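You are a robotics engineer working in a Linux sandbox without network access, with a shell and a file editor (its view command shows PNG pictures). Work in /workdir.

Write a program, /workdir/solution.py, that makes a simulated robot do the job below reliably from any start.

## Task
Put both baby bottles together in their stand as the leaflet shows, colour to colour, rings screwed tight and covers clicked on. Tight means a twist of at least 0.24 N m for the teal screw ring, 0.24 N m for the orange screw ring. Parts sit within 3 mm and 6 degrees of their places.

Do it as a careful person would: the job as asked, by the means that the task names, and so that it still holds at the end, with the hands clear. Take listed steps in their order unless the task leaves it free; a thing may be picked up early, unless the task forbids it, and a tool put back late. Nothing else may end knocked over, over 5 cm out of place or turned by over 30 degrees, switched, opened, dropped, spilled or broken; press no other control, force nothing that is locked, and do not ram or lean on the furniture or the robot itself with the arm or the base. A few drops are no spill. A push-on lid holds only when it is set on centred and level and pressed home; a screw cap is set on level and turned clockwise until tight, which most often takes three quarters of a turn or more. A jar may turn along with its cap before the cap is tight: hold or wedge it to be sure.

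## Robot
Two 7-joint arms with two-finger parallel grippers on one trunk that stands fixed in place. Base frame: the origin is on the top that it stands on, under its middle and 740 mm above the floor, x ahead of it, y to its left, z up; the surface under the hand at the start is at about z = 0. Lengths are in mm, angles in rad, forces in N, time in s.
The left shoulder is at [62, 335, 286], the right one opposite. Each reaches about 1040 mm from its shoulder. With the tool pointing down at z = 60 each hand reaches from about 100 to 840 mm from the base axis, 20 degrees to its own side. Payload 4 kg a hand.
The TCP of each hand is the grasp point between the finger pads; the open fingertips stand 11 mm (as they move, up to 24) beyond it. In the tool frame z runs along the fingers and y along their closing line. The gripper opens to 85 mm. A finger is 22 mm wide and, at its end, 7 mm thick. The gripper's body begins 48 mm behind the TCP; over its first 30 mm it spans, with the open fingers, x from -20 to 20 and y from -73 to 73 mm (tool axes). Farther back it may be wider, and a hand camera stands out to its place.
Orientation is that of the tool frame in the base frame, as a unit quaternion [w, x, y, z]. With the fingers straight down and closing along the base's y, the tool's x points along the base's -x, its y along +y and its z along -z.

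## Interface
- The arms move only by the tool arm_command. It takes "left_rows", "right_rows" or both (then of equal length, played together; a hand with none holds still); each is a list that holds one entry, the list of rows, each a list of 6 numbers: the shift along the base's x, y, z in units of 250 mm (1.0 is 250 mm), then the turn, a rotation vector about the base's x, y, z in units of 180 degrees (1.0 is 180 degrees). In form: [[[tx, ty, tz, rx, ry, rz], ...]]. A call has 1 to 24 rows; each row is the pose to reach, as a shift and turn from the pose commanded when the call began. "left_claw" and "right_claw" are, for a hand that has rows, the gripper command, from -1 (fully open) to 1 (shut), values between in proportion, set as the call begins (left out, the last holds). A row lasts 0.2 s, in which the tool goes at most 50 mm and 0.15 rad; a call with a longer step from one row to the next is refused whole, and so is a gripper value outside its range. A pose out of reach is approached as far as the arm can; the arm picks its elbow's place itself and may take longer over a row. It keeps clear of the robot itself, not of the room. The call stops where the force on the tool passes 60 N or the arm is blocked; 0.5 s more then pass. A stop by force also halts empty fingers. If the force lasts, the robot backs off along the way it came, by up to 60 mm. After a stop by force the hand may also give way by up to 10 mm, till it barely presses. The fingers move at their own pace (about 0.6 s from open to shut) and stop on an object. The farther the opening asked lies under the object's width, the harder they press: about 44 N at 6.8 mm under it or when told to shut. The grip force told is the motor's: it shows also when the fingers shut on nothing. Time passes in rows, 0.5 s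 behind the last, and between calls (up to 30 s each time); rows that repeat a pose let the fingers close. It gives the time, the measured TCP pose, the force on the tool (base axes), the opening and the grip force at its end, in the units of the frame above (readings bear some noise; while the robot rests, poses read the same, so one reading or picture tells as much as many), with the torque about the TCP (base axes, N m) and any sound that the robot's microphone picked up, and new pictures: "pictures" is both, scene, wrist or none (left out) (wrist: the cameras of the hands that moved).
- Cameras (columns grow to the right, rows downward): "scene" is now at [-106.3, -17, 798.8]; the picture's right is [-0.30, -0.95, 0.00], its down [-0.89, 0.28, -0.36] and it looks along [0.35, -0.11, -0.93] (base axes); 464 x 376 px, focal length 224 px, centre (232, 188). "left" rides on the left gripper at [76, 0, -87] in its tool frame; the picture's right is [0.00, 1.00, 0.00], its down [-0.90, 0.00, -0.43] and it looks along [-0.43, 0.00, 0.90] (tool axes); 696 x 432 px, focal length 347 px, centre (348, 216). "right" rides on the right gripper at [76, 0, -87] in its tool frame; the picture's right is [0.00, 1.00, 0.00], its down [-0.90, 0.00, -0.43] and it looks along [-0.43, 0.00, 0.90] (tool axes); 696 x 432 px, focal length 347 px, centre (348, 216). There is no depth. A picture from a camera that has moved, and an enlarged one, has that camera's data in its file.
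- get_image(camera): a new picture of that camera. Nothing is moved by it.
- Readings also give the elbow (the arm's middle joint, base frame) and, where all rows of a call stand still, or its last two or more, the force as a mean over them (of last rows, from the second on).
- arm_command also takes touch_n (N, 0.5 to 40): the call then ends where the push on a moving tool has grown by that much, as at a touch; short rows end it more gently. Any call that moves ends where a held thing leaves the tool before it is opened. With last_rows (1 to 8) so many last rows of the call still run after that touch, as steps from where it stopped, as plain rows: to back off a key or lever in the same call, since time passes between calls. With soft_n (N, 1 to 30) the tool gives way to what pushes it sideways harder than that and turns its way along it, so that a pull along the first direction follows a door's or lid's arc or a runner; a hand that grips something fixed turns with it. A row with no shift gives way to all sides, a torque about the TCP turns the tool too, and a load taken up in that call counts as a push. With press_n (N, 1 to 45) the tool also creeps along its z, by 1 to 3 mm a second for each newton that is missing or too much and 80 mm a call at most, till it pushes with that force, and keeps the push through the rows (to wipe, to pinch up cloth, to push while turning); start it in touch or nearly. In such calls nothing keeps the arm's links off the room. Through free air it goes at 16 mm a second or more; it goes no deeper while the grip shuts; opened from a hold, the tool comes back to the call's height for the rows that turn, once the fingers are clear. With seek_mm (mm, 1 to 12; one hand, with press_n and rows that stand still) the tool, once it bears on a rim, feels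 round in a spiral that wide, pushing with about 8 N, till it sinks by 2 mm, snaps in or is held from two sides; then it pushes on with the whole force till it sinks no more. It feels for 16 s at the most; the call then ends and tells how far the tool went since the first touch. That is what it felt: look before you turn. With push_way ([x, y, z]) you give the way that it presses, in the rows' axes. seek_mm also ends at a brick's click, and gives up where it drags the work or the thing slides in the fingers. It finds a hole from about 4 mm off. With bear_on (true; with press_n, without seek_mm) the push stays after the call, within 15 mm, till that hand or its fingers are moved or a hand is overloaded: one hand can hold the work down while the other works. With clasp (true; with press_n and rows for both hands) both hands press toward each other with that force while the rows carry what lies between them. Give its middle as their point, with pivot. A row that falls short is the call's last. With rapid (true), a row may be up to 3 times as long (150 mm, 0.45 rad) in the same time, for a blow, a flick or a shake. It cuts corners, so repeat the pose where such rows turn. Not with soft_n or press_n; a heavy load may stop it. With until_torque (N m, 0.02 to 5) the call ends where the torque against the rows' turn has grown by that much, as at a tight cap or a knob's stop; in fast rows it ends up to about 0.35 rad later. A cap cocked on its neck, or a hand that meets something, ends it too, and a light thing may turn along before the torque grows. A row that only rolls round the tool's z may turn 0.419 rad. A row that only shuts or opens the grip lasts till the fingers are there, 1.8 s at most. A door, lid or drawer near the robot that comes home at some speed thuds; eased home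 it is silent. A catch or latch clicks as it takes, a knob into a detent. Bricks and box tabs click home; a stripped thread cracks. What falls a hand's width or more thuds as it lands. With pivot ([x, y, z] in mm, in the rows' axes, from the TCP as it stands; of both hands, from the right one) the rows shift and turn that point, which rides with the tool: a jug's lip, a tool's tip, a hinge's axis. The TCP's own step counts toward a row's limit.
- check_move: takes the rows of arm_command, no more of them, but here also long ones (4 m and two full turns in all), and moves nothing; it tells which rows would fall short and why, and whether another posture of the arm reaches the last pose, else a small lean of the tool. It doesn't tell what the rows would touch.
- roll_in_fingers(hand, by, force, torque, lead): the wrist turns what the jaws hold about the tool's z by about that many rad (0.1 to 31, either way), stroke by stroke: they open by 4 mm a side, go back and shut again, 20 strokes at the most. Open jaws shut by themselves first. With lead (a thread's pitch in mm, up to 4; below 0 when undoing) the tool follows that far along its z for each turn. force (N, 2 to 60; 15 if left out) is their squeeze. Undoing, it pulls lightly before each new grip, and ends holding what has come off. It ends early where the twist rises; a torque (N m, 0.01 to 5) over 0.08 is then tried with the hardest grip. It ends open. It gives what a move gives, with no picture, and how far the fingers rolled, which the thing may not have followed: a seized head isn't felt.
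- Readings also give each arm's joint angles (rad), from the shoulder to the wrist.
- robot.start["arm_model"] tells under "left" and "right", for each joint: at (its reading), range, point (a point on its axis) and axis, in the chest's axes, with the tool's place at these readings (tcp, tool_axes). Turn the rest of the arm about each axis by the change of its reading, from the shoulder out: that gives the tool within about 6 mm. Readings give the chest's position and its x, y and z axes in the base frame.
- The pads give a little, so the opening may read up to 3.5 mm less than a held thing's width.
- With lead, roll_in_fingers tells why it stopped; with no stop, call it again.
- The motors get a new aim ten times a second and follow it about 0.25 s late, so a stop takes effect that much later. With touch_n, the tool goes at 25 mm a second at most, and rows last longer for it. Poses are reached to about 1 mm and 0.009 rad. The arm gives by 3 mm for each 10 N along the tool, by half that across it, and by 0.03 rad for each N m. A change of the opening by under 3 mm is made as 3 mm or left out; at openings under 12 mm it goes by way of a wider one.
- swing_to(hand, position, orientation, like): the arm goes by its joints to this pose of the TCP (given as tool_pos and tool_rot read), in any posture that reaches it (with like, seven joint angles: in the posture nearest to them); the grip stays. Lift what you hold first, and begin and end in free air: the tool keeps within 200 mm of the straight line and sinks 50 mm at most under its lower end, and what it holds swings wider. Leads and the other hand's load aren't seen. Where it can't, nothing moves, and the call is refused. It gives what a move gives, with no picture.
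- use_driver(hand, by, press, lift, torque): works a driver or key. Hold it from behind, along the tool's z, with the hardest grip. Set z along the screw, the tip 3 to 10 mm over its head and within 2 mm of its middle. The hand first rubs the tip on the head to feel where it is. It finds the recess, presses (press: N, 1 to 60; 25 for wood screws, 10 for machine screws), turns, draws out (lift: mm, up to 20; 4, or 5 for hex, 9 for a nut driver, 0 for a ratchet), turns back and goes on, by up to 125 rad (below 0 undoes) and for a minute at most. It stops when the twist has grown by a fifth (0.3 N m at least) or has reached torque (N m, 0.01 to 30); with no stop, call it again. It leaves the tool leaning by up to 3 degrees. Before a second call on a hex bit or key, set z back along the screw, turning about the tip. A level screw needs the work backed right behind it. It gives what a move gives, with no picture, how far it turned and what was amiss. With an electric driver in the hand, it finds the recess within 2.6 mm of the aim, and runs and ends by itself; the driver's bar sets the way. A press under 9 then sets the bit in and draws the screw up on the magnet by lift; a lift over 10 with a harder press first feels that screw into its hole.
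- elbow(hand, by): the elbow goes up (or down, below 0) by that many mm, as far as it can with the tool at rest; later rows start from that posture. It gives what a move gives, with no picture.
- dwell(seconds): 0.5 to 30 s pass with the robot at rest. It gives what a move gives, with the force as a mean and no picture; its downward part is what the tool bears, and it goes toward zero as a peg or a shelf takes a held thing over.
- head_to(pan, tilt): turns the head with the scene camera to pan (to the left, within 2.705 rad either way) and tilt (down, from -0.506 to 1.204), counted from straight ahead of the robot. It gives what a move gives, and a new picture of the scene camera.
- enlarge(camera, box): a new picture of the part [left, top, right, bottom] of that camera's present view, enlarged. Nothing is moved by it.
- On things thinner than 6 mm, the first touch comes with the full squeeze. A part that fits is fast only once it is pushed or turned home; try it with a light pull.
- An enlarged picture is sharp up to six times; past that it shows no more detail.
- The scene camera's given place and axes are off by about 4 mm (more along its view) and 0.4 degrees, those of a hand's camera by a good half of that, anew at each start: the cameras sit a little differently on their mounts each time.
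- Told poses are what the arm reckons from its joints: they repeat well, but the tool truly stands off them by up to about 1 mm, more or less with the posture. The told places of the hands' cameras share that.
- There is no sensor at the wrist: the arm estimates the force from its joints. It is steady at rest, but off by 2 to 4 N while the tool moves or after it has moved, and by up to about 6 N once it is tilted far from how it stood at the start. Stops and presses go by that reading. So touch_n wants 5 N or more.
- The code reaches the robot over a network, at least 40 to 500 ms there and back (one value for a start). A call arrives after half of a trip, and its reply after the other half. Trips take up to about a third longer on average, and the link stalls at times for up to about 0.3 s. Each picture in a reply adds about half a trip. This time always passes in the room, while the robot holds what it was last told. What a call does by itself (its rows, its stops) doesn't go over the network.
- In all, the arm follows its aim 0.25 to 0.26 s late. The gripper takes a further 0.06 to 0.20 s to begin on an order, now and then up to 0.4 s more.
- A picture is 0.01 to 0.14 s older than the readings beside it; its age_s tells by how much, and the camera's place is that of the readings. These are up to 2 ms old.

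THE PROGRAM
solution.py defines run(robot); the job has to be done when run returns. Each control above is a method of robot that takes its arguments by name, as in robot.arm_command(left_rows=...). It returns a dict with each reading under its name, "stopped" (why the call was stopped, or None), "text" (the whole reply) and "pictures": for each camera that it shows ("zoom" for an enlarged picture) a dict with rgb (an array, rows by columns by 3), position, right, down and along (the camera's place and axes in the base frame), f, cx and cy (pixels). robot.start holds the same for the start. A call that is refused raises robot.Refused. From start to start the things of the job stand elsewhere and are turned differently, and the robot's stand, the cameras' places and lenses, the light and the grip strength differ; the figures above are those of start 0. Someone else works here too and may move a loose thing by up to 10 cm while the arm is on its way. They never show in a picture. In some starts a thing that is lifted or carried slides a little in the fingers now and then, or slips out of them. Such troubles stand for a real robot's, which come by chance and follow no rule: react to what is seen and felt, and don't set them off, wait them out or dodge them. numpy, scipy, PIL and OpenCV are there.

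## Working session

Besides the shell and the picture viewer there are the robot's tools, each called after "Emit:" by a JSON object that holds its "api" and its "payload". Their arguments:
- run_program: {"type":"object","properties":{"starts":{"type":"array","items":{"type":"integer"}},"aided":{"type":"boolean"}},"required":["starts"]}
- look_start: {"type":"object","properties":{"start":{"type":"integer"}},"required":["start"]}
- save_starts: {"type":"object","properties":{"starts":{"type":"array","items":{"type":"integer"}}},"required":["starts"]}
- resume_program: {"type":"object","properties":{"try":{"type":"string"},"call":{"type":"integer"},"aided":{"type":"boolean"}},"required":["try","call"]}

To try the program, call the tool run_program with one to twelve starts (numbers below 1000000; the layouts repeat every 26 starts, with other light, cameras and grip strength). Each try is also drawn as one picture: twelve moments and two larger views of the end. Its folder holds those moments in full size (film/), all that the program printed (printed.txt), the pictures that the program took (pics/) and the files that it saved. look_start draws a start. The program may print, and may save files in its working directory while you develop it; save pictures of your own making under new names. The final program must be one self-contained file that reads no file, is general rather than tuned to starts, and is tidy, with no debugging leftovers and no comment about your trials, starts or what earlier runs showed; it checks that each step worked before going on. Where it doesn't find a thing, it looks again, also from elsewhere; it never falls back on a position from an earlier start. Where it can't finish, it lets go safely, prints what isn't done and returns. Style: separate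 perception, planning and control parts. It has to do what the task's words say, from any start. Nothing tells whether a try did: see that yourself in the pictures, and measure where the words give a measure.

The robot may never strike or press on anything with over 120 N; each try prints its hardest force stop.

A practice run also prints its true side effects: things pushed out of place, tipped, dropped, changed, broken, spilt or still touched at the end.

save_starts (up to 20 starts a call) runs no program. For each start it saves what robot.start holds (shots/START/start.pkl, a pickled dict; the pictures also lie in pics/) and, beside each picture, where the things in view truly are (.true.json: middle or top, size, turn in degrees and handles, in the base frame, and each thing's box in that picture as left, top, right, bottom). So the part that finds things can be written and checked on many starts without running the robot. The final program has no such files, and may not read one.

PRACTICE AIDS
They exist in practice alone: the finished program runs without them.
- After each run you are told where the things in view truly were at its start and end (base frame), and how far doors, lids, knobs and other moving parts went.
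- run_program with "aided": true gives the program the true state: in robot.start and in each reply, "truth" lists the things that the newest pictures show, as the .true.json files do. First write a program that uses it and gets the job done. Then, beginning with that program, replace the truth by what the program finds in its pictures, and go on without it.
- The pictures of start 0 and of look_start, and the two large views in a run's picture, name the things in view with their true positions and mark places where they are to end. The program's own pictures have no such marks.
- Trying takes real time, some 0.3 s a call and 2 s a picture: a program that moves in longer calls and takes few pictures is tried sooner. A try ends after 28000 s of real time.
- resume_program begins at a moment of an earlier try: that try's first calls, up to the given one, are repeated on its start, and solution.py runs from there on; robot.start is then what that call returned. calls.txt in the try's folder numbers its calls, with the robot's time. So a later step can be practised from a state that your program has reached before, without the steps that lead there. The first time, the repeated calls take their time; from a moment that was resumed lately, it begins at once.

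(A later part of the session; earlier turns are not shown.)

```bash
cd /workdir; cat src/e_control.py src/f_job.py
```

```text
# ======================================================================================================================
# Control
# ======================================================================================================================


class Trouble(Exception):
    """A step did not work out. The job looks again and goes on from what it sees."""


class Link:
    """The robot's controls, with its latest readings and what its microphone picked up."""

    def __init__(self, robot):
        self.robot, self.readings, self.heard = robot, dict(robot.start), []

    def call(self, control, **arguments):
        try:
            reply = getattr(self.robot, control)(**arguments)
        except self.robot.Refused as refusal:
            raise Trouble(f"{control} was refused: {refusal}") from refusal
        self.readings.update(reply)
        self.heard += [str(reply["heard"])] if reply.get("heard") else []
        return reply

    def picture(self, camera, window=None):
        if window is None:
            return self.call("get_image", camera=camera)["pictures"][camera]
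        return self.call("enlarge", camera=camera, box=[int(edge) for edge in window])["pictures"]["zoom"]


class Hand:
    """Moves one arm and its fingers."""

    def __init__(self, link, side, arm):
        self.link, self.side, self.arm = link, side, arm
        self.load = None  # the thing in the fingers
        self.hold = None  # its pose in the tool frame

    def reading(self, name):
        return np.array(self.link.readings[f"{self.side}_{name}"], float)

    @property
    def pose(self):
        return frame(self.reading("tool_pos"), Rotation.from_quat(np.roll(self.reading("tool_rot"), -1)).as_matrix())

    @property
    def joints(self):
        return self.reading("joint angles")

    @property
    def width(self):
        return float(self.reading("width"))

    def balls(self):
        return hand_balls(self.width, self.load and Thing(self.load.kind, self.hold))

    def command(self, shifts, turns, **options):
        """Plays rows of shifts and rotation vectors. Gives why they were stopped, or None."""
        rows = np.c_[np.asarray(shifts) / 250, np.asarray(turns) / np.pi].tolist()
        return self.checked(self.link.call("arm_command", **{f"{self.side}_rows": [rows]}, **options))

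    def checked(self, reply):
        stopped = reply["stopped"]
        if stopped and "left the tool" in stopped:
            raise Trouble(f"the {self.load} slipped out of the {self.side} hand")
        return stopped

    def glide(self, goal, step=30, touch=None):
        """Moves the tool in a straight line. With touch it ends early at that force, and says whether it did."""
        shift = goal[:3, 3] - self.pose[:3, 3]
        twist = Rotation.from_matrix(goal[:3, :3] @ self.pose[:3, :3].T).as_rotvec()
        count = int(max(np.linalg.norm(shift) / step, np.linalg.norm(twist) / 0.14)) + 1
        share = np.minimum(np.arange(1, min(count, 23) + 2) / count, 1)[:, None]
        stopped = self.command(share * shift, share * twist, **({"touch_n": touch} if touch else {}))
        if stopped and touch and "as much as was asked" in stopped:
            return True
        if stopped:
            raise Trouble(stopped)
        if count > 23:
            return self.glide(goal, step, touch)
        if distance(self.pose, goal) > 5:
            raise Trouble(f"the {self.side} hand fell short by {distance(self.pose, goal):.0f} mm")
        return False

    def settle(self, goal):
        """Moves to a pose and takes out what is left of the error."""
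        for _ in range(2):
            if distance(self.pose, goal) > 0.5 or np.abs(self.pose - goal)[:3, :3].max() > 0.01:
                self.glide(goal)

    def swing(self, q):
        goal = self.arm.forward(q)[0][0]
        orientation = np.roll(Rotation.from_matrix(goal[:3, :3]).as_quat(), 1)
        stopped = self.checked(self.link.call("swing_to", hand=self.side, position=goal[:3, 3].tolist(),
                                              orientation=orientation.tolist(), like=q.tolist()))
        if stopped or distance(self.pose, goal) > 15:
            raise Trouble(stopped or f"the {self.side} arm did not arrive")

    def grip(self, opening):
        """Drives the fingers to an opening, and waits until they stand."""
        for _ in range(3):
            before = self.width
            self.command(np.zeros((3, 3)), np.zeros((3, 3)), **{f"{self.side}_claw": float(1 - opening / 42.5)})
            if abs(self.width - opening) < 0.5 or abs(self.width - before) < 0.4:
                break

    def press(self, force, rows=5):
        return self.command(np.zeros((rows, 3)), np.zeros((rows, 3)), press_n=force)

    def twist(self, angle, force, centre, rate=0.14, **options):
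        """Turns the tool clockwise about the vertical through centre while it presses down."""
        count = int(angle / rate) + 1
        share = np.arange(1, count + 1)[:, None] / count
        drift = np.clip((centre - self.pose[:3, 3]) * (1, 1, 0), -2, 2)
        return self.command(np.minimum(3 * share, 1) * drift, -share * angle * Z, press_n=force, **options)

    def ease_off(self, force):
        """Rises after a press, which leaves the arm's aim below the tool."""
        self.command([(6 + 0.8 * force) * Z] * 2, np.zeros((2, 3)))


# ======================================================================================================================
# The job
# ======================================================================================================================

TIGHT = 0.24  # N m
ATTEMPTS = 6


def aimed(tool, hold, goal):
    """The tool pose, turned as little as need be, that brings a held part's origin and axis to those of the goal."""
    axis = (tool @ hold)[:3, 2]
    cross = np.cross(axis, goal[:3, 2])
    rot = Rotation.from_rotvec(unit(cross) * np.arctan2(np.linalg.norm(cross), axis @ goal[:3, 2])).as_matrix() @ tool[:3, :3]
    return frame(goal[:3, 3] - rot @ hold[:3, 3], rot)


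class Job:
    def __init__(self, robot):
        self.link, self.world = Link(robot), World()
        self.eyes = Eyes(self.world)
        arms = {side: ArmModel(model, robot.start["chest position"]) for side, model in robot.start["arm_model"].items()}
        self.hands = {side: Hand(self.link, side, arm) for side, arm in arms.items()}
        self.planner = Planner(arms, self.world, lambda side: self.hands[side].joints)
        self.steps = [(kind, well) for kind in ORDER for well in COLOURS]

    def run(self):
        try:
            self.survey()
            while self.steps:
                self.persist(*self.steps[0])
                self.steps.pop(0)
        except Trouble as trouble:
            print(f"Giving up: {trouble}")
        for hand in self.hands.values():
            self.recover(hand)
            self.attempt(self.park, hand)
        print("Not done: " + ", ".join(f"{kind} of the {well} bottle" for kind, well in self.steps) if self.steps
              else "Both bottles are put together.")

    def attempt(self, action, *arguments):
        try:
            action(*arguments)
            return True
        except Trouble as trouble:
            print(f"{self.link.readings['clock']:.0f} s: {trouble}")
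            return False

    def persist(self, kind, well):
        for _ in range(ATTEMPTS):
            if self.attempt(self.step, kind, well):
                print(f"{self.link.readings['clock']:.0f} s: the {kind} of the {well} bottle is in place")
                return
            for hand in self.hands.values():
                self.recover(hand)
        raise Trouble(f"the {kind} of the {well} bottle would not go in place")

    def step(self, kind, well):
        part = next((thing for thing in self.world.mounted(well) if thing.kind == kind), None)
        if not part or not self.seated(part):
            part = self.bring(kind, well, part)
        if kind == "ring":
            self.screw(part)
        if kind == "cover":
            self.click(part)

    # ---- Looking

    def look(self, hand):
        """A view from a hand's camera, in which the hand's load is measured anew."""
        view = self.eyes.hand_view(self.link.picture(hand.side), hand.side, hand.pose, hand.width)
        if hand.load:
            hand.load.pose = hand.pose @ hand.hold
            if not self.eyes.in_hand(view, hand.load, hand.pose):
                raise Trouble(f"the {hand.load} is no longer in the {hand.side} hand")
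            hand.hold = np.linalg.inv(hand.pose) @ hand.load.pose
        return view

    SURVEY

    # ---- Moving about

    def travel(self, hand, q):
        space = self.planner.space(hand.side, absent=[hand.load])
        way = space.path(hand.joints, q, hand.balls(), self.planner.rng)
        if not way:
            raise Trouble(f"no free path for the {hand.side} arm")
        for posture in way:
            hand.swing(posture)

    def park(self, hand):
        rest = self.planner.rest(hand.side)
        if np.abs(hand.joints - rest).max() > 0.15:
            self.travel(hand, rest)

    def go(self, hand, q):
        """Travels to a posture once the other arm is out of the way."""
        self.park(self.hands[self.planner.other(hand.side)])
        self.travel(hand, q)

    def clear_way(self, hand, goal, close):
        """Whether the tool can go straight to the goal."""
        space = self.planner.space(hand.side, close=close, absent=[hand.load])
        return np.isfinite(space.track(hand.joints[None], hand.pose[None], goal[None], hand_balls(hand.width))[1][0])

    def withdraw(self, hand):
        """Takes a hand out from among the things, straight up or back along its fingers."""
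        if hand.pose[2, 3] < 190:
            goals = [moved(hand.pose, 70 * Z), backed(hand.pose, 60), moved(hand.pose, 35 * Z)]
            q, miss = hand.arm.follow(np.tile(hand.joints, (3, 1)), np.array(goals), 8)
            hand.glide(goals[np.argmax((miss < 2) & (hand.arm.room(q) > 0.03))], step=15)

    def recover(self, hand):
        """Frees a hand after trouble: what it still holds goes back on the table."""
        if hand.load:
            self.attempt(self.withdraw, hand)
            if self.attempt(self.look, hand):
                self.attempt(self.put_down, hand)
        if hand.load or hand.width < 60:
            if hand.load:
                self.world.things.remove(hand.load)
            hand.load = None
            self.attempt(hand.grip, min(85, hand.width + 16))
        self.attempt(self.withdraw, hand)

    # ---- Taking and setting down

    def bring(self, kind, well, part=None):
        """Mounts a part, by way of a handier place on the table if no one grasp will do."""
        for _ in range(4):
            candidates = [part] if part else self.find(kind, well)
            grasps = [(self.planner.direct(thing, well), thing) for thing in candidates]
            direct = sorted((pair for pair in grasps if pair[0]), key=lambda pair: pair[0].cost)
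            grasp, thing = direct[0] if direct else (self.planner.relay(candidates[0], well), candidates[0])
            if not grasp:
                self.planner.failed.clear()
                raise Trouble(f"no way to take the {thing}")
            hand = self.hands[grasp.side]
            if not self.take(hand, thing, grasp):
                continue
            if direct and self.mount(hand, well):
                return thing
            self.put_down(hand, well)
            part = None
        raise Trouble(f"the {kind} has not reached its place yet")

    def take(self, hand, part, grasp):
        """Grips and lifts a part. Gives False, with nothing touched, if it is not as the grasp was planned for."""
        planned = part.pose @ grasp.tool
        self.planner.failed.add(grasp.key)
        hand.grip(grasp.opening)
        self.go(hand, grasp.posture)
        for stand_off in (HOVER / 2, 0):
            seen = part in self.eyes.review(self.look(hand))
            tool = part.pose @ grasp.tool
            if not seen or np.abs(tool - planned)[:3, :3].max() > 0.3 or distance(tool, planned) > (30 if stand_off else 8):
                self.planner.failed.discard(grasp.key)
                hand.glide(backed(hand.pose, 0 if stand_off else HOVER / 2))
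                return False
            if not self.clear_way(hand, tool, [part] + self.world.mounted(part.well or "")):
                raise Trouble(f"the way to the {part} is not clear")
            planned = tool
            if hand.glide(backed(tool, stand_off), step=20 if stand_off else 5, touch=None if stand_off else 9):
                raise Trouble(f"the hand met something on its way to the {part}")
        hand.settle(tool)
        hand.grip(grasp.squeeze)
        if hand.width < grasp.squeeze - 1.5 or (part.kind != "teat" and hand.width < grasp.squeeze + 0.4):
            raise Trouble(f"the fingers missed the {part}")
        hand.load, hand.hold, part.well = part, grasp.hold, None
        self.planner.failed.discard(grasp.key)
        hand.glide(moved(hand.pose, grasp.lift * Z), step=15)
        self.look(hand)
        return True

    def mount(self, hand, well):
        """Sets the held part on its bottle. Gives False, still holding it, if it cannot be done with this hold."""
        part, fit = hand.load, FITTINGS[hand.load.kind]
        for _ in range(3):
            tools, costs, looks = self.planner.places(hand.side, part, hand.hold, self.world.seat(part.kind, well),
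                                                      fit.entry, well)
            if not len(tools):
                return False
            best = np.argmin(costs + self.planner.effort(hand.side, looks))
            self.go(hand, looks[best])
            if not self.eyes.on_stand(self.look(hand), well):
                self.find_stand()
                continue
            tool = aimed(hand.pose, hand.hold, self.world.seat(part.kind, well))
            above = moved(tool, (fit.entry + 12) * Z)
            if distance(tool, tools[best]) < 25 and self.clear_way(hand, above, self.world.mounted(well)):
                break
        else:
            return False
        for height in (fit.entry + 12, min(fit.entry + 6, 16)):
            if hand.glide(moved(tool, height * Z), step=15, touch=9 if height < fit.entry else None):
                raise Trouble(f"the {part} met something on its way in")
            self.look(hand)
            tool = aimed(hand.pose, hand.hold, self.world.seat(part.kind, well))
            hand.settle(moved(tool, height * Z))
        hand.glide(moved(tool, -0.7 * Z), step=3, touch=6)
        self.let_go(hand)
        part.well = well
        hand.glide(moved(hand.pose, 35 * Z), step=15)
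        self.eyes.mounted(self.look(hand), part)
        hand.glide(above if fit.entry > 35 else backed(hand.pose, 30), step=20)
        if not self.seated(part):
            raise Trouble(f"the {part} does not sit right")
        return True

    def put_down(self, hand, well=None):
        part = hand.load
        lying = resting(part.kind, hand.pose @ hand.hold)
        found = self.planner.set_down(hand.side, part, hand.hold, lying, well)
        found = found or self.planner.set_down(hand.side, part, hand.hold, lying)
        if not found:
            raise Trouble(f"no place to set the {part} down")
        tool, posture = found
        goal = tool @ hand.hold
        self.go(hand, posture)
        self.eyes.review(self.look(hand))
        tool = aimed(hand.pose, hand.hold, goal)
        hand.glide(moved(tool, 42 * Z))
        if not self.clear_way(hand, moved(tool, 3 * Z), []):
            raise Trouble(f"the place for the {part} is not clear")
        hand.glide(tool, step=5, touch=6)
        self.let_go(hand)
        part.pose = resting(part.kind, part.pose)
        hand.glide(moved(hand.pose, 42 * Z), step=15)
        hand.glide(backed(hand.pose, HOVER))
        self.eyes.review(self.look(hand))

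    def let_go(self, hand):
        hand.load.pose = hand.pose @ hand.hold
        hand.grip(max(hand.width, FITTINGS[hand.load.kind].width) + 14)
        hand.load = None

    def seated(self, part):
        """Whether a part, as last seen, sits on what lies under it."""
        under = [thing for thing in self.world.mounted(part.well) if ORDER.index(thing.kind) < ORDER.index(part.kind)]
        centre = under[-1].pose[:3, 3] if under else apply(self.world.all("stand")[0].pose, WELLS[part.well] * X[None])[0]
        height = part.pose[2, 3] - FITTINGS[part.kind].seat
        return np.linalg.norm((part.middle() - centre)[:2]) < 4 and tilt_of(part.pose) < 0.12 and -8 < height < 4

    # ---- Screwing and clicking

    def come_over(self, part, height, width, opening):
        """Brings a hand straight above a mounted part. Gives the hand and its pose with the fingertips at the height."""
        for _ in range(3):
            options = self.planner.from_above(part, height, width, opening)[:30]
            if not options:
                break
            if part.kind == "ring":
                rolls = [sum(self.planner.free_roll(side, q, part.well, self.planner.rest(self.planner.other(side))))
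                         for side, _, q in options]
                options = [option for option, roll in zip(options, rolls) if roll > 0.8 * max(rolls)]
            side, tool, q = options[0]
            hand = self.hands[side]
            hand.grip(max(opening, 64))
            self.go(hand, q)
            if not self.eyes.on_stand(self.look(hand), part.well):
                self.find_stand()
                continue
            goal = frame(part.pose[:3, 3]) @ pinch(height, width, 0)
            if distance(goal, tool) < 15:
                return hand, frame(goal[:3, 3], tool[:3, :3])
        raise Trouble(f"no hand can come over the {part}")

    def roll(self, hand, angle, place):
        """Turns an open hand clockwise about the vertical, and brings it upright to the place."""
        heading = np.arctan2(-hand.pose[1, 0], -hand.pose[0, 0])
        for share in np.linspace(0, 1, int(abs(angle) / 2.8) + 2)[1:]:
            hand.glide(frame(place) @ turn(Z, heading - share * angle) @ DOWN)

    def take_ring(self, hand, place, force):
        """Grips a ring by its upper part and presses on its ledge."""
        self.roll(hand, 0, place + 1.5 * Z)
        hand.grip(0)
        if not 44 < hand.width < 56:
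            raise Trouble("the fingers missed the ring")
        hand.press(force)

    def leave_ring(self, hand, force):
        place = hand.pose[:3, 3]
        hand.grip(62)
        hand.ease_off(force)
        return place

    def screw(self, ring):
        """Runs a ring down its thread under a press, then tightens it while the other hand holds the bottle."""
        hand, tool = self.come_over(ring, RING_LEDGE, 48.4, 64)
        place, centre, first = tool[:3, 3], tool[:3, 3], tool[2, 3]
        if hand.glide(moved(tool, 4 * Z), step=5, touch=9):
            raise Trouble("the hand met something on its way to the ring")
        turned, heights = 0, []
        while turned < 22:
            back, forth = self.planner.free_roll(hand.side, hand.joints, ring.well)
            if back + forth < 0.5:
                raise Trouble("no room to turn the ring")
            self.roll(hand, -back, place + 4 * Z)
            self.take_ring(hand, place, 10)
            parts = int((back + forth) / 2.8) + 1
            for _ in range(parts):
                force = 10 if turned < 2.5 else 20
                stopped = hand.twist((back + forth) / parts, force, centre)
                if stopped:
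                    self.leave_ring(hand, force)
                    raise Trouble(stopped)
                turned += (back + forth) / parts
                heights.append((turned, hand.pose[2, 3]))
            place = np.r_[centre[:2], self.leave_ring(hand, force)[2]]
            ring.pose = moved(ring.pose, (place[2] - centre[2]) * Z)
            centre = place
            DEBUG('stroke', heights, first)
            earlier = [height for angle, height in heights if angle < turned - 2]
            if turned > 9.5 and earlier[-1] - place[2] < 0.7:
                break
        twist = self.tighten(hand, ring, place)
        self.roll(hand, 0, place + 50 * Z)
        self.eyes.mounted(self.look(hand), ring)
        if abs(ring.pose[2, 3] - RING_TIGHT) > 3 or tilt_of(ring.pose) > 0.1:
            raise Trouble(f"the {ring} has not run down its thread")
        if twist < TIGHT:
            raise Trouble(f"the {ring} took only {twist:.2f} N m")
        print(f"The {ring} took a twist of {twist:.2f} N m.")

    def tighten(self, hand, ring, place):
        """Twists the ring against the other hand, which holds the bottle and measures the twist."""
        helper = self.hands[self.planner.other(hand.side)]
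        bottle = self.world.mounted(ring.well)[0]
        bottle.pose = frame(np.r_[place[:2], bottle.pose[2, 3]])
        self.roll(hand, 0, place + 4 * Z)
        plan = self.planner.steadying(helper.side, bottle, hand.joints)
        if not plan:
            raise Trouble("the other hand cannot reach the bottle")
        tool, lead, posture, roll = plan
        self.roll(hand, roll, place + 4 * Z)
        helper.grip(70)
        self.travel(helper, posture)
        try:
            helper.glide(lead[1], step=20)
            if helper.glide(tool, step=5, touch=9):
                raise Trouble("the helping hand met something")
            helper.settle(tool)
            helper.grip(44)
            for _ in range(12):
                self.take_ring(hand, place, 20)
                before = np.r_[helper.reading("ft_force"), helper.reading("torque")]
                angle = min(1.4, self.planner.free_roll(hand.side, hand.joints, ring.well)[1])
                stopped = hand.twist(max(angle, 0.3), 20, place, rate=0.06, until_torque=2 * TIGHT)
                change = np.r_[helper.reading("ft_force"), helper.reading("torque")] - before
                twist = -change[5] - np.cross((helper.pose[:3, 3] - place) / 1000, change[:3])[2]
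                DEBUG('tighten', angle, stopped, change.round(2), twist, hand.reading('torque'))
                place = np.r_[place[:2], self.leave_ring(hand, 20)[2]]
                if twist > 1.3 * TIGHT:
                    break
                self.roll(hand, -self.planner.free_roll(hand.side, hand.joints, ring.well)[0], place + 4 * Z)
            return twist
        finally:
            helper.grip(70)
            for pose in lead[::-1]:
                helper.glide(pose, step=15)
            self.park(helper)

    def click(self, cover):
        """Presses a cover home with the shut fingers."""
        hand, tool = self.come_over(cover, 47, 0, 0)
        hand.grip(0)
        hand.glide(moved(tool, 10 * Z), step=20)
        hand.glide(moved(tool, -5 * Z), step=3, touch=6)
        hand.press(25, rows=8)
        top = hand.pose[2, 3] - finger_tip(0)
        hand.ease_off(25)
        hand.glide(moved(tool, 50 * Z))
        DEBUG('click', top, self.link.heard)
        if top > FITTINGS["cover"].seat + 47 + 1.5:
            raise Trouble(f"the {cover} has not clicked home")


def run(robot):
    Job(robot).run()
```

```bash
cd /workdir; cat dev/aid.py dev/aid_eyes.py dev/aid_survey.txt dev/build_aid.py dev/offline.py dev/t_plan.py dev/truth.py dev/mont.py dev/ortho.py; ls runs/020_start1 | head -80; cat runs/020_start1/printed.txt | head -150
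```

```text
def thing_of(t):
    n=t['name']; c=np.array(t['centre'],float); yaw=np.radians(t['yaw']); tl=np.radians(t['tilt'])
    kind=[k for s,k in (('leaflet','leaflet'),('stand','stand'),('holder','holder'),('vent','vent'),('teat','teat'),('ring','ring'),('cover','cover'),('star','bottle')) if s in n][0]
    colour='teal' if 'teal' in n else 'orange' if 'orange' in n else None
    H={'leaflet':265,'stand':34,'holder':66,'vent':106,'teat':35.7,'ring':20.4,'cover':47,'bottle':106.3}[kind]
    if kind in('leaflet','stand'): return Thing(kind,frame(c*(1,1,0),rot_about(Z,yaw)))
    ax=Z
    if kind=='vent' and t['tilt']>60: ax=np.array([np.sin(tl)*np.sin(yaw),-np.sin(tl)*np.cos(yaw),np.cos(tl)])
    p=c-ax*H/2
    if abs(p[2])<1.2 and t['tilt']<2: p[2]=0
    return Thing(kind,along(p,ax),colour)
import pickle
LOG=[]
class AV:
    def __init__(s,**k): s.__dict__.update(k)
class Eyes:
    def __init__(s,world): s.world=world; s.n=0
    def save(s,pic,**k):
        d={a:b for a,b in pic.items() if a!='rgb'}; d['png']=cv2.imencode('.png',pic['rgb'])[1]; d.update(k); d['truth']=JOB.link.readings.get('truth')
        d['things']=[(t.kind,t.colour,t.well,t.pose) for t in s.world.things]
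        d['clock']=JOB.link.readings['clock']
        pickle.dump(d,open('view%03d.pkl'%s.n,'wb')); s.n+=1
    def hand_view(s,pic,side,pose,width):
        import inspect
        h=JOB.hands[side]
        s.save(pic,side=side,tool=pose,width=width,load=h.load and (h.load.kind,h.load.colour),hold=h.hold,where=inspect.stack()[2].function,line=inspect.stack()[2].lineno)
        return AV(truth=[thing_of(t) for t in JOB.link.readings['truth']],raw=JOB.link.readings['truth'])
    def match(s,view,part,r=130):
        c=[(np.linalg.norm(t.middle()-part.middle()),i) for i,t in enumerate(view.truth) if t.kind==part.kind and t.colour==part.colour]
        return min(c)[1] if c and min(c)[0]<r else None
    def review(s,view):
        seen=[]
        for part in s.world.things:
            if part.well or any(h.load is part for h in JOB.hands.values()): continue
            i=s.match(view,part,60)
            if i is not None:
                t=view.truth[i]
                if part.kind in('vent','stand','leaflet') or view.raw[i]['tilt']>20: part.pose=t.pose
                else: part.pose=frame(t.pose[:3,3],part.pose[:3,:3])
                if view.raw[i]['tilt']>20 and part.kind!='vent': DEBUG('TIPPED',view.raw[i])
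                seen.append(part); view.truth[i]=Thing('x',t.pose)
        for t,raw in zip(view.truth,view.raw):
            if t.kind in ORDER+('holder','stand') and t.middle()[2]<56 and raw['foot_top_z'][0]<3:
                c=[p for p in s.world.all(t.kind) if p.colour==t.colour and p not in seen and not p.well and np.linalg.norm(p.middle()-t.middle())<130 and not any(h.load is p for h in JOB.hands.values())]
                if c: DEBUG('MOVED',raw); c[0].pose=t.pose; seen.append(c[0])
                elif not any(p.kind==t.kind and np.linalg.norm(p.middle()-t.middle())<60 for p in s.world.things): DEBUG('NEW',raw); s.world.things.append(t); seen.append(t)
        return seen+[p for p in s.world.things if p.well]
    def in_hand(s,view,part,tool):
        H={'vent':106,'teat':35.7,'ring':20.4,'cover':47,'bottle':106.3}[part.kind]
        mid=apply(part.pose,H/2*Z[None])[0]
        c=[(np.linalg.norm(mid-r['centre']),k) for k,(t,r) in enumerate(zip(view.truth,view.raw)) if t.kind==part.kind]
        if not c or min(c)[0]>25: return False
        r=view.raw[min(c)[1]]; d=r['centre']-mid
        if np.linalg.norm(d)>2.2 or abs(np.radians(r['tilt'])-tilt_of(part.pose))>0.06: DEBUG('inhand',part,(d@tool[:3,:3]).round(1),r['tilt'],round(np.degrees(tilt_of(part.pose))))
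        if part.kind=='vent':
            nub=apply(part.pose,(99 if JOB.hands['left'].load is part and JOB.hands['left'].width>10 or JOB.hands['right'].load is part and JOB.hands['right'].width>10 else 53)*Z[None])[0]
            if np.linalg.norm(nub-mid)>20:
                ax=unit(nub-r['centre']); part.pose=frame(nub-99*ax,aimed(part.pose,np.eye(4),along(nub,ax))[:3,:3]); return True
        part.pose=moved(part.pose,d); return True
    def on_stand(s,view,well):
        st=s.world.all('stand')[0]; i=s.match(view,st,200)
        if i is not None:
            new=view.truth[i].pose
            if distance(new,st.pose)>3: DEBUG('STAND MOVED',view.raw[i])
            for p in s.world.things:
                if p.well: p.pose=new@np.linalg.inv(st.pose)@p.pose
            st.pose=new
        for p in s.world.mounted(well): s.mounted(view,p)
        return True
    def mounted(s,view,part):
        i=s.match(view,part,25)
        if i is not None:
            part.pose=view.truth[i].pose@turn(Y,np.radians(view.raw[i]['tilt']))
            import inspect
            if inspect.stack()[1].function!='on_stand': DEBUG('mounted',part,view.raw[i]['centre'],view.raw[i]['tilt'],view.raw[i]['yaw'],[r['yaw'] for r in view.raw if part.well+' star' in r['name']])
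def resting(kind,pose):
    if kind=='vent':
        ax=unit(pose[:3,2]*(1,1,0))*np.cos(0.17)+Z*np.sin(0.17)
        p=frame(pose[:3,3]*(1,1,0)+3.5*Z,aimed(pose,np.eye(4),along(ORIGIN,ax))[:3,:3]); return p
    return frame(pose[:3,3]*(1,1,0),aimed(pose,np.eye(4),np.eye(4))[:3,:3])
    def survey(self):
        global JOB; JOB=self
        st=self.link.robot.start
        self.eyes.save(st['pictures']['scene'],where='start',head=st['head pan, tilt'])
        self.world.things=[thing_of(t) for t in st['truth']]
        lf=self.world.all('leaflet')[0]; nrm=lf.pose[:3,1]
        self.world.edges=[(nrm,lf.pose[:3,3]@nrm+140,True)]
        for h in self.hands.values():
            self.eyes.save(st['pictures'][h.side],side=h.side,tool=h.pose,width=h.width,load=None,where='start')
        for h in self.hands.values(): self.park(h)
        self.eyes.save(self.link.picture('scene'),where='scene')
        self.eyes.review(AV(truth=[thing_of(t) for t in self.link.readings['truth']],raw=self.link.readings['truth']))
        for x in (40,160,280):
            for y in (20,130,240):
                self.eyes.save(self.link.picture('scene',[x,y,x+155,y+126]),where='tile')
    def find(self,kind,well):
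        if not self.world.loose(kind,well):
            for h in self.hands.values():
                if h.joints[3]>1.0 or abs(h.joints[1])>0.2: self.eyes.review(self.look(h))
        if not self.world.loose(kind,well):
            for h in self.hands.values(): self.park(h)
            self.eyes.save(self.link.picture('scene'),where='scene')
            self.eyes.review(AV(truth=[thing_of(t) for t in self.link.readings['truth']],raw=self.link.readings['truth']))
        if not self.world.loose(kind,well): raise Trouble('not found')
        return self.world.loose(kind,well)
    def find_stand(self): pass
r=lambda f:open('/workdir/'+f).read()
dbg="def DEBUG(*a): print('  [%.0f]'%JOB.link.readings['clock'],*a)\n"
open('/workdir/solution.py','w').write(r('src/a_geometry.py')+r('src/b_shapes.py')+dbg+r('dev/aid.py')+r('dev/aid_eyes.py')+r('src/d_planning.py')+r('src/e_control.py')+r('src/f_job.py').replace('    SURVEY\n',r('dev/aid_survey.txt')))
import sys,glob,pickle,time,json,numpy as np
sys.path.insert(0,'/workdir/dev')
from truth import truth
for f in sorted(glob.glob('/workdir/src/[abd]_*.py')): exec(compile(open(f).read(),f,'exec'))
exec(open('/workdir/dev/aid.py').read())
def setup(n):
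    st=pickle.load(open(f'/workdir/shots/{n}/start.pkl','rb'))
    arms={s:ArmModel(st['arm_model'][s],st['chest position']) for s in('left','right')}
    w=World(); w.things=[thing_of(t) for t in truth(n)]
    lf=w.all('leaflet')[0]; nrm=lf.pose[:3,1]
    w.edges=[(nrm,lf.pose[:3,3]@nrm+135,True)]
    Q={s:np.array(st[s+'_joint angles']) for s in arms}
    return st,arms,w,Q,Planner(arms,w,lambda s:Q[s])
exec(open('/workdir/dev/offline.py').read())
for n in map(int,sys.argv[1:]):
    st,arms,w,Q,P=setup(n); out=[]; t0=time.time()
    for s in arms: Q[s]=P.rest(s)
    for kind in ORDER:
        for col in COLOURS:
            c=w.loose(kind,col)
            if not c: out.append(kind+' missing'); continue
            part=c[0]; g=P.direct(part,col); tag=''
            if not g:
                g=P.relay(part,col); tag='R'
            if not g: out.append(f'{kind} FAIL {part.pose[:2,3].round()}')
            else:
                nm=g.key[2]
                out.append(f"{kind[0]}{tag}{g.side[0]}{nm if not isinstance(nm,tuple) else 'tube%.1f'%nm[0]}:{g.cost:.1f}")
                o=P.other(g.side); Q[o]=P.rest(o)
                way=P.space(g.side).path(Q[g.side],g.posture,hand_balls(g.opening),P.rng)
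                out[-1]+=f'/{len(way) if way else "NOPATH"}'; Q[g.side]=g.lifted
            part.pose=w.seat(kind,col); part.well=col
    print(n,'%.0fs'%(time.time()-t0),' '.join(out),flush=True)
import json,glob,numpy as np
def truth(n):
    out=[]
    for f in sorted(glob.glob(f'/workdir/shots/{n}/**/*.true.json',recursive=True)):
        d=json.load(open(f)); d=d if isinstance(d,list) else d.get('things',d)
        for t in d:
            if not any(t['name']==o['name'] and t['centre']==o['centre'] for o in out): out.append(t)
    return out
import sys, cv2, numpy as np
def mont(files, cols, out, scale=1):
    ims=[cv2.imread(f) for f in files]
    ims=[cv2.resize(i,None,fx=scale,fy=scale,interpolation=cv2.INTER_CUBIC if scale>=1 else cv2.INTER_AREA) for i in ims]
    h=max(i.shape[0] for i in ims); w=max(i.shape[1] for i in ims)
    rows=(len(ims)+cols-1)//cols
    M=np.zeros((rows*h,cols*w,3),np.uint8)
    for k,i in enumerate(ims):
        r,c=divmod(k,cols); M[r*h:r*h+i.shape[0],c*w:c*w+i.shape[1]]=i
        lab=files[k].split('/')[-1][:-4] if 'shots' not in files[k] else files[k].split('/')[1]
        cv2.putText(M,lab,(c*w+3,r*h+14),0,0.5,(0,255,255),1)
    cv2.imwrite(out,M)
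if __name__=='__main__':
    mont(sys.argv[4:],int(sys.argv[2]),sys.argv[1],float(sys.argv[3]))
import cv2,json,numpy as np
def load(f):
    c=json.load(open(f+'.json')); c={k:(np.array(v) if isinstance(v,list) else v) for k,v in c.items()}
    c['rgb']=cv2.imread(f+'.png')[...,::-1].copy(); return c
def proj(c,P):
    v=np.asarray(P,float)-c['position']; z=v@c['along']
    return np.stack([c['cx']+c['f']*(v@c['right'])/z,c['cy']+c['f']*(v@c['down'])/z],-1)
def ortho(c,O,U,V,ur,vr,s,grid,gain=1.0,gamma=1.0):
    us=np.arange(ur[0],ur[1],1/s); vs=np.arange(vr[1],vr[0],-1/s)
    P=np.array(O)+us[None,:,None]*np.array(U)+vs[:,None,None]*np.array(V)
    uv=proj(c,P).astype(np.float32)-0.5
    im=cv2.remap(c['rgb'][...,::-1].copy(),uv[...,0],uv[...,1],cv2.INTER_CUBIC)
    im=np.clip(255*(im/255.*gain)**gamma,0,255).astype(np.uint8)
    ov=im.copy()
    for u in np.arange(np.ceil(ur[0]/grid)*grid,ur[1],grid):
        x=int(round((u-ur[0])*s)); cv2.line(ov,(x,0),(x,im.shape[0]),(0,255,255),1); cv2.putText(im,'%d'%u,(x+1,10),0,0.35,(0,0,255),1)
    for v in np.arange(np.ceil(vr[0]/grid)*grid,vr[1],grid):
        y=int(round((vr[1]-v)*s)); cv2.line(ov,(0,y),(im.shape[1],y),(0,255,255),1); cv2.putText(im,'%d'%v,(0,y-1),0,0.35,(0,0,255),1)
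    return cv2.addWeighted(im,0.8,ov,0.2,0)
calls.txt
film
film.png
pics
printed.txt
solution.py
view000.pkl
view001.pkl
view002.pkl
view003.pkl
view004.pkl
view005.pkl
view006.pkl
view007.pkl
view008.pkl
view009.pkl
view010.pkl
view011.pkl
view012.pkl
view013.pkl
view014.pkl
view015.pkl
view016.pkl
view017.pkl
view018.pkl
view019.pkl
view020.pkl
view021.pkl
view022.pkl
view023.pkl
view024.pkl
view025.pkl
view026.pkl
view027.pkl
view028.pkl
view029.pkl
view030.pkl
view031.pkl
view032.pkl
view033.pkl
view034.pkl
view035.pkl
view036.pkl
view037.pkl
view038.pkl
view039.pkl
view040.pkl
view041.pkl
view042.pkl
view043.pkl
view044.pkl
view045.pkl
view046.pkl
view047.pkl
view048.pkl
view049.pkl
view050.pkl
view051.pkl
view052.pkl
view053.pkl
view054.pkl
view055.pkl
view056.pkl
view057.pkl
view058.pkl
view059.pkl
view060.pkl
view061.pkl
view062.pkl
view063.pkl
view064.pkl
view065.pkl
view066.pkl
view067.pkl
view068.pkl
view069.pkl
view070.pkl
view071.pkl
view072.pkl
view073.pkl
  [57] mounted teal bottle [507.0, -40.0, 61.0] 0 -73.0 [-73.0]
60 s: the bottle of the teal bottle is in place
  [67] NEW {'name': 'tube holder', 'centre': [960.0, -25.0, 33.0], 'size': [60.0, 60.0, 66.0], 'yaw': -90.0, 'tilt': 0, 'foot_top_z': [0.0, 66.0]}
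  [102] mounted orange bottle [567.0, 33.0, 61.0] 0 -98.0 [-98.0]
105 s: the bottle of the orange bottle is in place
  [132] inhand vent [ 1.4 -0.1  1.8] 80 80
  [162] mounted vent [507.0, -41.0, 75.0] 0 130.0 [-73.0]
164 s: the vent of the teal bottle is in place
  [187] inhand vent [ 1.6 -0.8  1.3] 80 80
  [216] mounted vent [567.0, 32.0, 75.0] 0 82.0 [-98.0]
218 s: the vent of the orange bottle is in place
  [262] mounted teat [507.0, -41.0, 134.0] 0 139.0 [-73.0]
265 s: the teat of the teal bottle is in place
  [309] mounted teat [567.0, 32.0, 134.0] 0 -162.0 [-98.0]
311 s: the teat of the orange bottle is in place
322 s: the hand met something on its way to the teal ring
  [368] mounted teal ring [507.0, -40.0, 116.0] 0 160.0 [-73.0]
  [407] stroke [(np.float64(2.6), np.float64(135.2)), (np.float64(5.2), np.float64(132.0))] 135.52797402824925
  [438] stroke [(np.float64(2.6), np.float64(135.2)), (np.float64(5.2), np.float64(132.0)), (np.float64(7.800000000000001), np.float64(130.1)), (np.float64(10.4), np.float64(128.9))] 135.52797402824925
  [470] stroke [(np.float64(2.6), np.float64(135.2)), (np.float64(5.2), np.float64(132.0)), (np.float64(7.800000000000001), np.float64(130.1)), (np.float64(10.4), np.float64(128.9)), (np.float64(13.0), np.float64(128.7)), (np.float64(15.6), np.float64(128.7))] 135.52797402824925
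477 s: swing_to was refused: it found no way there; nothing moved
  [514] stroke [(np.float64(2.6), np.float64(130.9)), (np.float64(5.2), np.float64(129.0))] 130.52797402824925
  [545] stroke [(np.float64(2.6), np.float64(130.9)), (np.float64(5.2), np.float64(129.0)), (np.float64(7.800000000000001), np.float64(128.8)), (np.float64(10.4), np.float64(128.7))] 130.52797402824925
  [578] tighten 1.0 stopped in row 6 (left hand): the torque grew by the amount asked; the commanded pose is now the measured one [-1.    0.   -0.9   0.23 -0.25  0.23] -0.2243 [-0.15  0.2  -0.12]
  [597] tighten 1.1 stopped in row 3 (left hand): the torque grew by the amount asked; the commanded pose is now the measured one [-2.   -0.5  -1.3  -0.09  0.14  0.01] 0.004350000000000014 [-0.24  0.03 -0.02]
  [611] tighten 1.4 stopped in row 3 (left hand): the torque grew by the amount asked; the commanded pose is now the measured one [-0.2   0.    1.1   0.01  0.08  0.  ] 0.0012799999999999999 [-0.31 -0.17  0.22]
  [624] tighten 1.4 stopped in row 4 (left hand): the torque grew by the amount asked; the commanded pose is now the measured one [ 0.2  -0.7  -0.8   0.03 -0.3  -0.04] 0.04140999999999996 [-0.1   0.4  -0.09]
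  [638] tighten 1.4 stopped in row 3 (left hand): the torque grew by the amount asked; the commanded pose is now the measured one [-2.   -2.2   1.9  -0.31 -0.1  -0.17] 0.19337999999999994 [ 0.27 -0.08 -0.11]
  [650] tighten 1.4 stopped in row 4 (left hand): the torque grew by the amount asked; the commanded pose is now the measured one [-0.8   0.9   0.7  -0.01 -0.29  0.02] -0.017820000000000013 [-0.02  0.03 -0.09]
  [666] tighten 1.4 stopped in row 6 (left hand): the torque grew by the amount asked; the commanded pose is now the measured one [ 1.3   2.   -0.5  -0.16  0.06  0.29] -0.30649000000000004 [ 0.05  0.06 -0.18]
  [679] tighten 1.4 stopped in row 3 (left hand): the torque grew by the amount asked; the commanded pose is now the measured one [-1.4  -0.5   0.   -0.1  -0.22 -0.04] 0.05241000000000002 [ 0.04 -0.06  0.06]
  [691] tighten 1.4 stopped in row 3 (left hand): the torque grew by the amount asked; the commanded pose is now the measured one [-2.2   0.    1.4   0.01 -0.23 -0.03] 0.046060000000000004 [ 0.05  0.2  -0.14]
  [704] tighten 1.4 stopped in row 3 (left hand): the torque grew by the amount asked; the commanded pose is now the measured one [ 1.7   1.1   1.3  -0.29 -0.12  0.28] -0.2981500000000001 [-0.04  0.21 -0.19]
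  [717] tighten 1.4 stopped in row 3 (left hand): the torque grew by the amount asked; the commanded pose is now the measured one [-0.6  -2.7   0.3   0.24 -0.18  0.2 ] -0.17918000000000014 [-0.08  0.14 -0.03]
  [730] tighten 1.4 stopped in row 3 (left hand): the torque grew by the amount asked; the commanded pose is now the measured one [ 0.3   0.3  -0.1   0.04  0.1   0.03] -0.03438000000000002 [-0.44 -0.03 -0.06]
743 s: swing_to was refused: it found no way there; nothing moved
  [754] STAND MOVED {'name': 'bottle stand', 'centre': [542.0, -9.0, 17.0], 'size': [180.0, 84.0, 34.0], 'yaw': 49.0, 'tilt': 0, 'foot_top_z': [0.0, 34.0]}
  [780] stroke [(np.float64(2.6), np.float64(130.0)), (np.float64(5.2), np.float64(129.0))] 130.52797402824925
  [809] stroke [(np.float64(2.6), np.float64(130.0)), (np.float64(5.2), np.float64(129.0)), (np.float64(7.800000000000001), np.float64(128.9)), (np.float64(10.4), np.float64(128.9))] 130.52797402824925
  [842] tighten 0.9 stopped in row 3 (left hand): the torque grew by the amount asked; the commanded pose is now the measured one [ 1.3   2.3  -0.2  -0.1   0.    0.14] -0.15237000000000006 [ 0.12 -0.06 -0.32]
  [862] tighten 1.0 stopped in row 6 (left hand): the torque grew by the amount asked; the commanded pose is now the measured one [-0.2   1.7   0.4  -0.02 -0.02 -0.21] 0.20693000000000003 [ 0.02 -0.1   0.06]
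  [876] tighten 1.4 stopped in row 3 (left hand): the torque grew by the amount asked; the commanded pose is now the measured one [ 1.4   3.2  -1.2  -0.12  0.01  0.27] -0.2856800000000001 [-0.03 -0.33  0.07]
  [889] tighten 1.4 stopped in row 3 (left hand): the torque grew by the amount asked; the commanded pose is now the measured one [-1.4   0.    0.5  -0.27 -0.07 -0.22] 0.22896 [-0.03 -0.32 -0.07]
  [903] tighten 1.4 stopped in row 4 (left hand): the torque grew by the amount asked; the commanded pose is now the measured one [ 0.9   1.5  -0.3  -0.01 -0.12  0.19] -0.2011 [ 0.24 -0.1  -0.11]
  [916] tighten 1.4 stopped in row 4 (left hand): the torque grew by the amount asked; the commanded pose is now the measured one [-0.2   2.5   1.   -0.34  0.05 -0.01] 0.003110000000000123 [-0.23  0.07 -0.06]
  [929] tighten 1.4 stopped in row 3 (left hand): the torque grew by the amount asked; the commanded pose is now the measured one [-1.4  -0.6   1.   -0.2  -0.07  0.11] -0.09811999999999996 [-0.01 -0.09 -0.2 ]
  [942] tighten 1.4 stopped in row 3 (left hand): the torque grew by the amount asked; the commanded pose is now the measured one [ 0.    1.4  -0.1  -0.07  0.14  0.08] -0.08489999999999996 [-0.18 -0.04 -0.16]
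  [955] tighten 1.4 stopped in row 4 (left hand): the torque grew by the amount asked; the commanded pose is now the measured one [-0.9   2.6   0.7  -0.27  0.13 -0.05] 0.04589999999999999 [ 0.35 -0.06 -0.14]
  [968] tighten 1.4 stopped in row 4 (left hand): the torque grew by the amount asked; the commanded pose is now the measured one [ 1.6   0.6   0.7  -0.01  0.07  0.05] -0.06388000000000002 [-0.19 -0.4  -0.03]
  [981] tighten 1.4 stopped in row 3 (left hand): the torque grew by the amount asked; the commanded pose is now the measured one [ 0.    0.9   0.7  -0.22 -0.06  0.21] -0.21395999999999998 [ 0.1   0.04 -0.06]
  [996] tighten 1.4 stopped in row 3 (left hand): the torque grew by the amount asked; the commanded pose is now the measured one [ 0.2   1.7   1.5  -0.04 -0.09  0.13] -0.13926000000000005 [ 0.08  0.07 -0.07]
  [1017] mounted teal ring [516.0, -50.0, 111.0] 0 -162.0 [128.0]
1017 s: the teal ring took only -0.14 N m
  [1055] mounted teal ring [514.0, -50.0, 111.0] 0 -162.0 [128.0]
  [1086] stroke [(np.float64(2.6), np.float64(130.4)), (np.float64(5.2), np.float64(128.5))] 130.52797402824925
  [1116] stroke [(np.float64(2.6), np.float64(130.4)), (np.float64(5.2), np.float64(128.5)), (np.float64(7.800000000000001), np.float64(128.8)), (np.float64(10.4), np.float64(128.6))] 130.52797402824925
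  [1150] tighten 0.9 stopped in row 3 (left hand): the torque grew by the amount asked; the commanded pose is now the measured one [-1.8   1.3  -0.1   0.02  0.22 -0.17] 0.17869000000000002 [ 0.15 -0.04  0.17]
  [1170] tighten 1.0 stopped in row 5 (left hand): the torque grew by the amount asked; the commanded pose is now the measured one [-1.6   1.8   0.6  -0.01  0.01 -0.22] 0.22527999999999995 [ 0.09 -0.06 -0.03]
  [1184] tighten 1.4 stopped in row 3 (left hand): the torque grew by the amount asked; the commanded pose is now the measured one [-0.6   0.9  -0.6  -0.15 -0.01  0.26] -0.25841 [ 0.08 -0.04  0.07]
  [1198] tighten 1.4 stopped in row 4 (left hand): the torque grew by the amount asked; the commanded pose is now the measured one [-1.5   0.7   0.8  -0.18 -0.07  0.18] -0.17365999999999998 [ 0.05  0.09 -0.07]
  [1211] tighten 1.4 stopped in row 3 (left hand): the torque grew by the amount asked; the commanded pose is now the measured one [-2.7   0.8   1.5  -0.32 -0.22 -0.11] 0.12477000000000002 [-0.07 -0.22 -0.07]
  [1224] tighten 1.4 stopped in row 3 (left hand): the torque grew by the amount asked; the commanded pose is now the measured one [ 1.7   0.2   1.5  -0.01  0.09  0.12] -0.13063 [-0.04 -0.22  0.  ]
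  [1237] tighten 1.4 stopped in row 3 (left hand): the torque grew by the amount asked; the commanded pose is now the measured one [-2.   -1.7  -0.1  -0.23 -0.22 -0.13] 0.14747 [-0.1   0.   -0.01]
  [1249] tighten 1.4 stopped in row 3 (left hand): the torque grew by the amount asked; the commanded pose is now the measured one [-0.8   1.3  -0.2  -0.05 -0.1   0.16] -0.15943 [-0.06  0.06  0.03]
  [1262] tighten 1.4 stopped in row 3 (left hand): the torque grew by the amount asked; the commanded pose is now the measured one [ 1.4   2.6  -1.2   0.07 -0.14  0.16] -0.17883999999999992 [ 0.12 -0.23  0.04]
  [1275] tighten 1.4 stopped in row 3 (left hand): the torque grew by the amount asked; the commanded pose is now the measured one [ 0.5   2.5   0.9  -0.14  0.04 -0.06] 0.047399999999999914 [-0.08 -0.18  0.05]
  [1289] tighten 1.4 stopped in row 4 (left hand): the torque grew by the amount asked; the commanded pose is now the measured one [-0.7  -2.    1.4  -0.02  0.04  0.18] -0.16702000000000006 [-0.08  0.04 -0.15]
  [1302] tighten 1.4 stopped in row 4 (left hand): the torque grew by the amount asked; the commanded pose is now the measured one [-0.7   1.3   1.4  -0.21 -0.31  0.06] -0.059339999999999934 [ 0.22  0.05 -0.09]
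  [1322] mounted teal ring [518.0, -54.0, 111.0] 0 -59.0 [-129.0]
1322 s: the teal ring took only -0.06 N m
  [1359] mounted teal ring [513.0, -54.0, 111.0] 0 -60.0 [-129.0]
  [1390] stroke [(np.float64(2.6), np.float64(130.5)), (np.float64(5.2), np.float64(128.9))] 130.52797402824925
  [1418] stroke [(np.float64(2.6), np.float64(130.5)), (np.float64(5.2), np.float64(128.9)), (np.float64(7.800000000000001), np.float64(128.9)), (np.float64(10.4), np.float64(128.9))] 130.52797402824925
  [1454] tighten 0.9 stopped in row 3 (left hand): the torque grew by the amount asked; the commanded pose is now the measured one [-0.1   2.4   1.3  -0.28  0.29  0.26] -0.26515999999999995 [ 0.08 -0.16  0.01]
  [1473] tighten 1.0 stopped in row 4 (left hand): the torque grew by the amount asked; the commanded pose is now the measured one [-0.3  -0.5  -0.9   0.17  0.01 -0.05] 0.053160000000000006 [-0.05 -0.37 -0.01]
  [1486] tighten 1.4 stopped in row 3 (left hand): the torque grew by the amount asked; the commanded pose is now the measured one [-0.7   1.9   0.6  -0.19  0.04  0.12] -0.12006 [ 0.13 -0.06 -0.11]
  [1499] tighten 1.4 stopped in row 3 (left hand): the torque grew by the amount asked; the commanded pose is now the measured one [-0.3   1.4   1.1  -0.44 -0.21  0.03] -0.03225 [-0.12 -0.13  0.03]
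  [1514] tighten 1.4 stopped in row 3 (left hand): the torque grew by the amount asked; the commanded pose is now the measured one [-2.3   0.8   0.1   0.06 -0.32  0.03] -0.017760000000000022 [-0.23  0.14 -0.26]
  [1526] tighten 1.4 stopped in row 3 (left hand): the torque grew by the amount asked; the commanded pose is now the measured one [ 0.    1.6  -0.2  -0.11 -0.05 -0.09] 0.08456000000000004 [-0.01 -0.19  0.02]
  [1539] tighten 1.4 stopped in row 4 (left hand): the torque grew by the amount asked; the commanded pose is now the measured one [-0.8  -0.8   1.6  -0.34 -0.09 -0.04] 0.04839999999999997 [ 0.   -0.22 -0.2 ]
  [1552] tighten 1.4 stopped in row 4 (left hand): the torque grew by the amount asked; the commanded pose is now the measured one [ 0.1   1.    0.8  -0.2   0.02  0.1 ] -0.10427000000000002 [ 0.22 -0.11 -0.11]
  [1566] tighten 1.4 stopped in row 4 (left hand): the torque grew by the amount asked; the commanded pose is now the measured one [ 1.6   3.5   1.1  -0.26 -0.24 -0.15] 0.12600999999999984 [-0.34  0.05 -0.06]
  [1580] tighten 1.4 stopped in row 5 (left hand): the torque grew by the amount asked; the commanded pose is now the measured one [ 0.6   2.    0.7  -0.24 -0.53  0.  ] -0.01078 [-0.25  0.16 -0.06]
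  [1593] tighten 1.4 stopped in row 4 (left hand): the torque grew by the amount asked; the commanded pose is now the measured one [-0.7  -0.4   1.   -0.2  -0.09  0.11] -0.10374 [-0.28  0.28 -0.09]
  [1606] tighten 1.4 stopped in row 4 (left hand): the torque grew by the amount asked; the commanded pose is now the measured one [ 0.2   1.4  -0.2  -0.09 -0.1   0.19] -0.19677999999999998 [-0.02 -0.11 -0.02]
1619 s: swing_to was refused: it found no way there; nothing moved
Giving up: the ring of the teal bottle would not go in place
Not done: ring of the teal bottle, ring of the orange bottle, cover of the teal bottle, cover of the orange bottle
```

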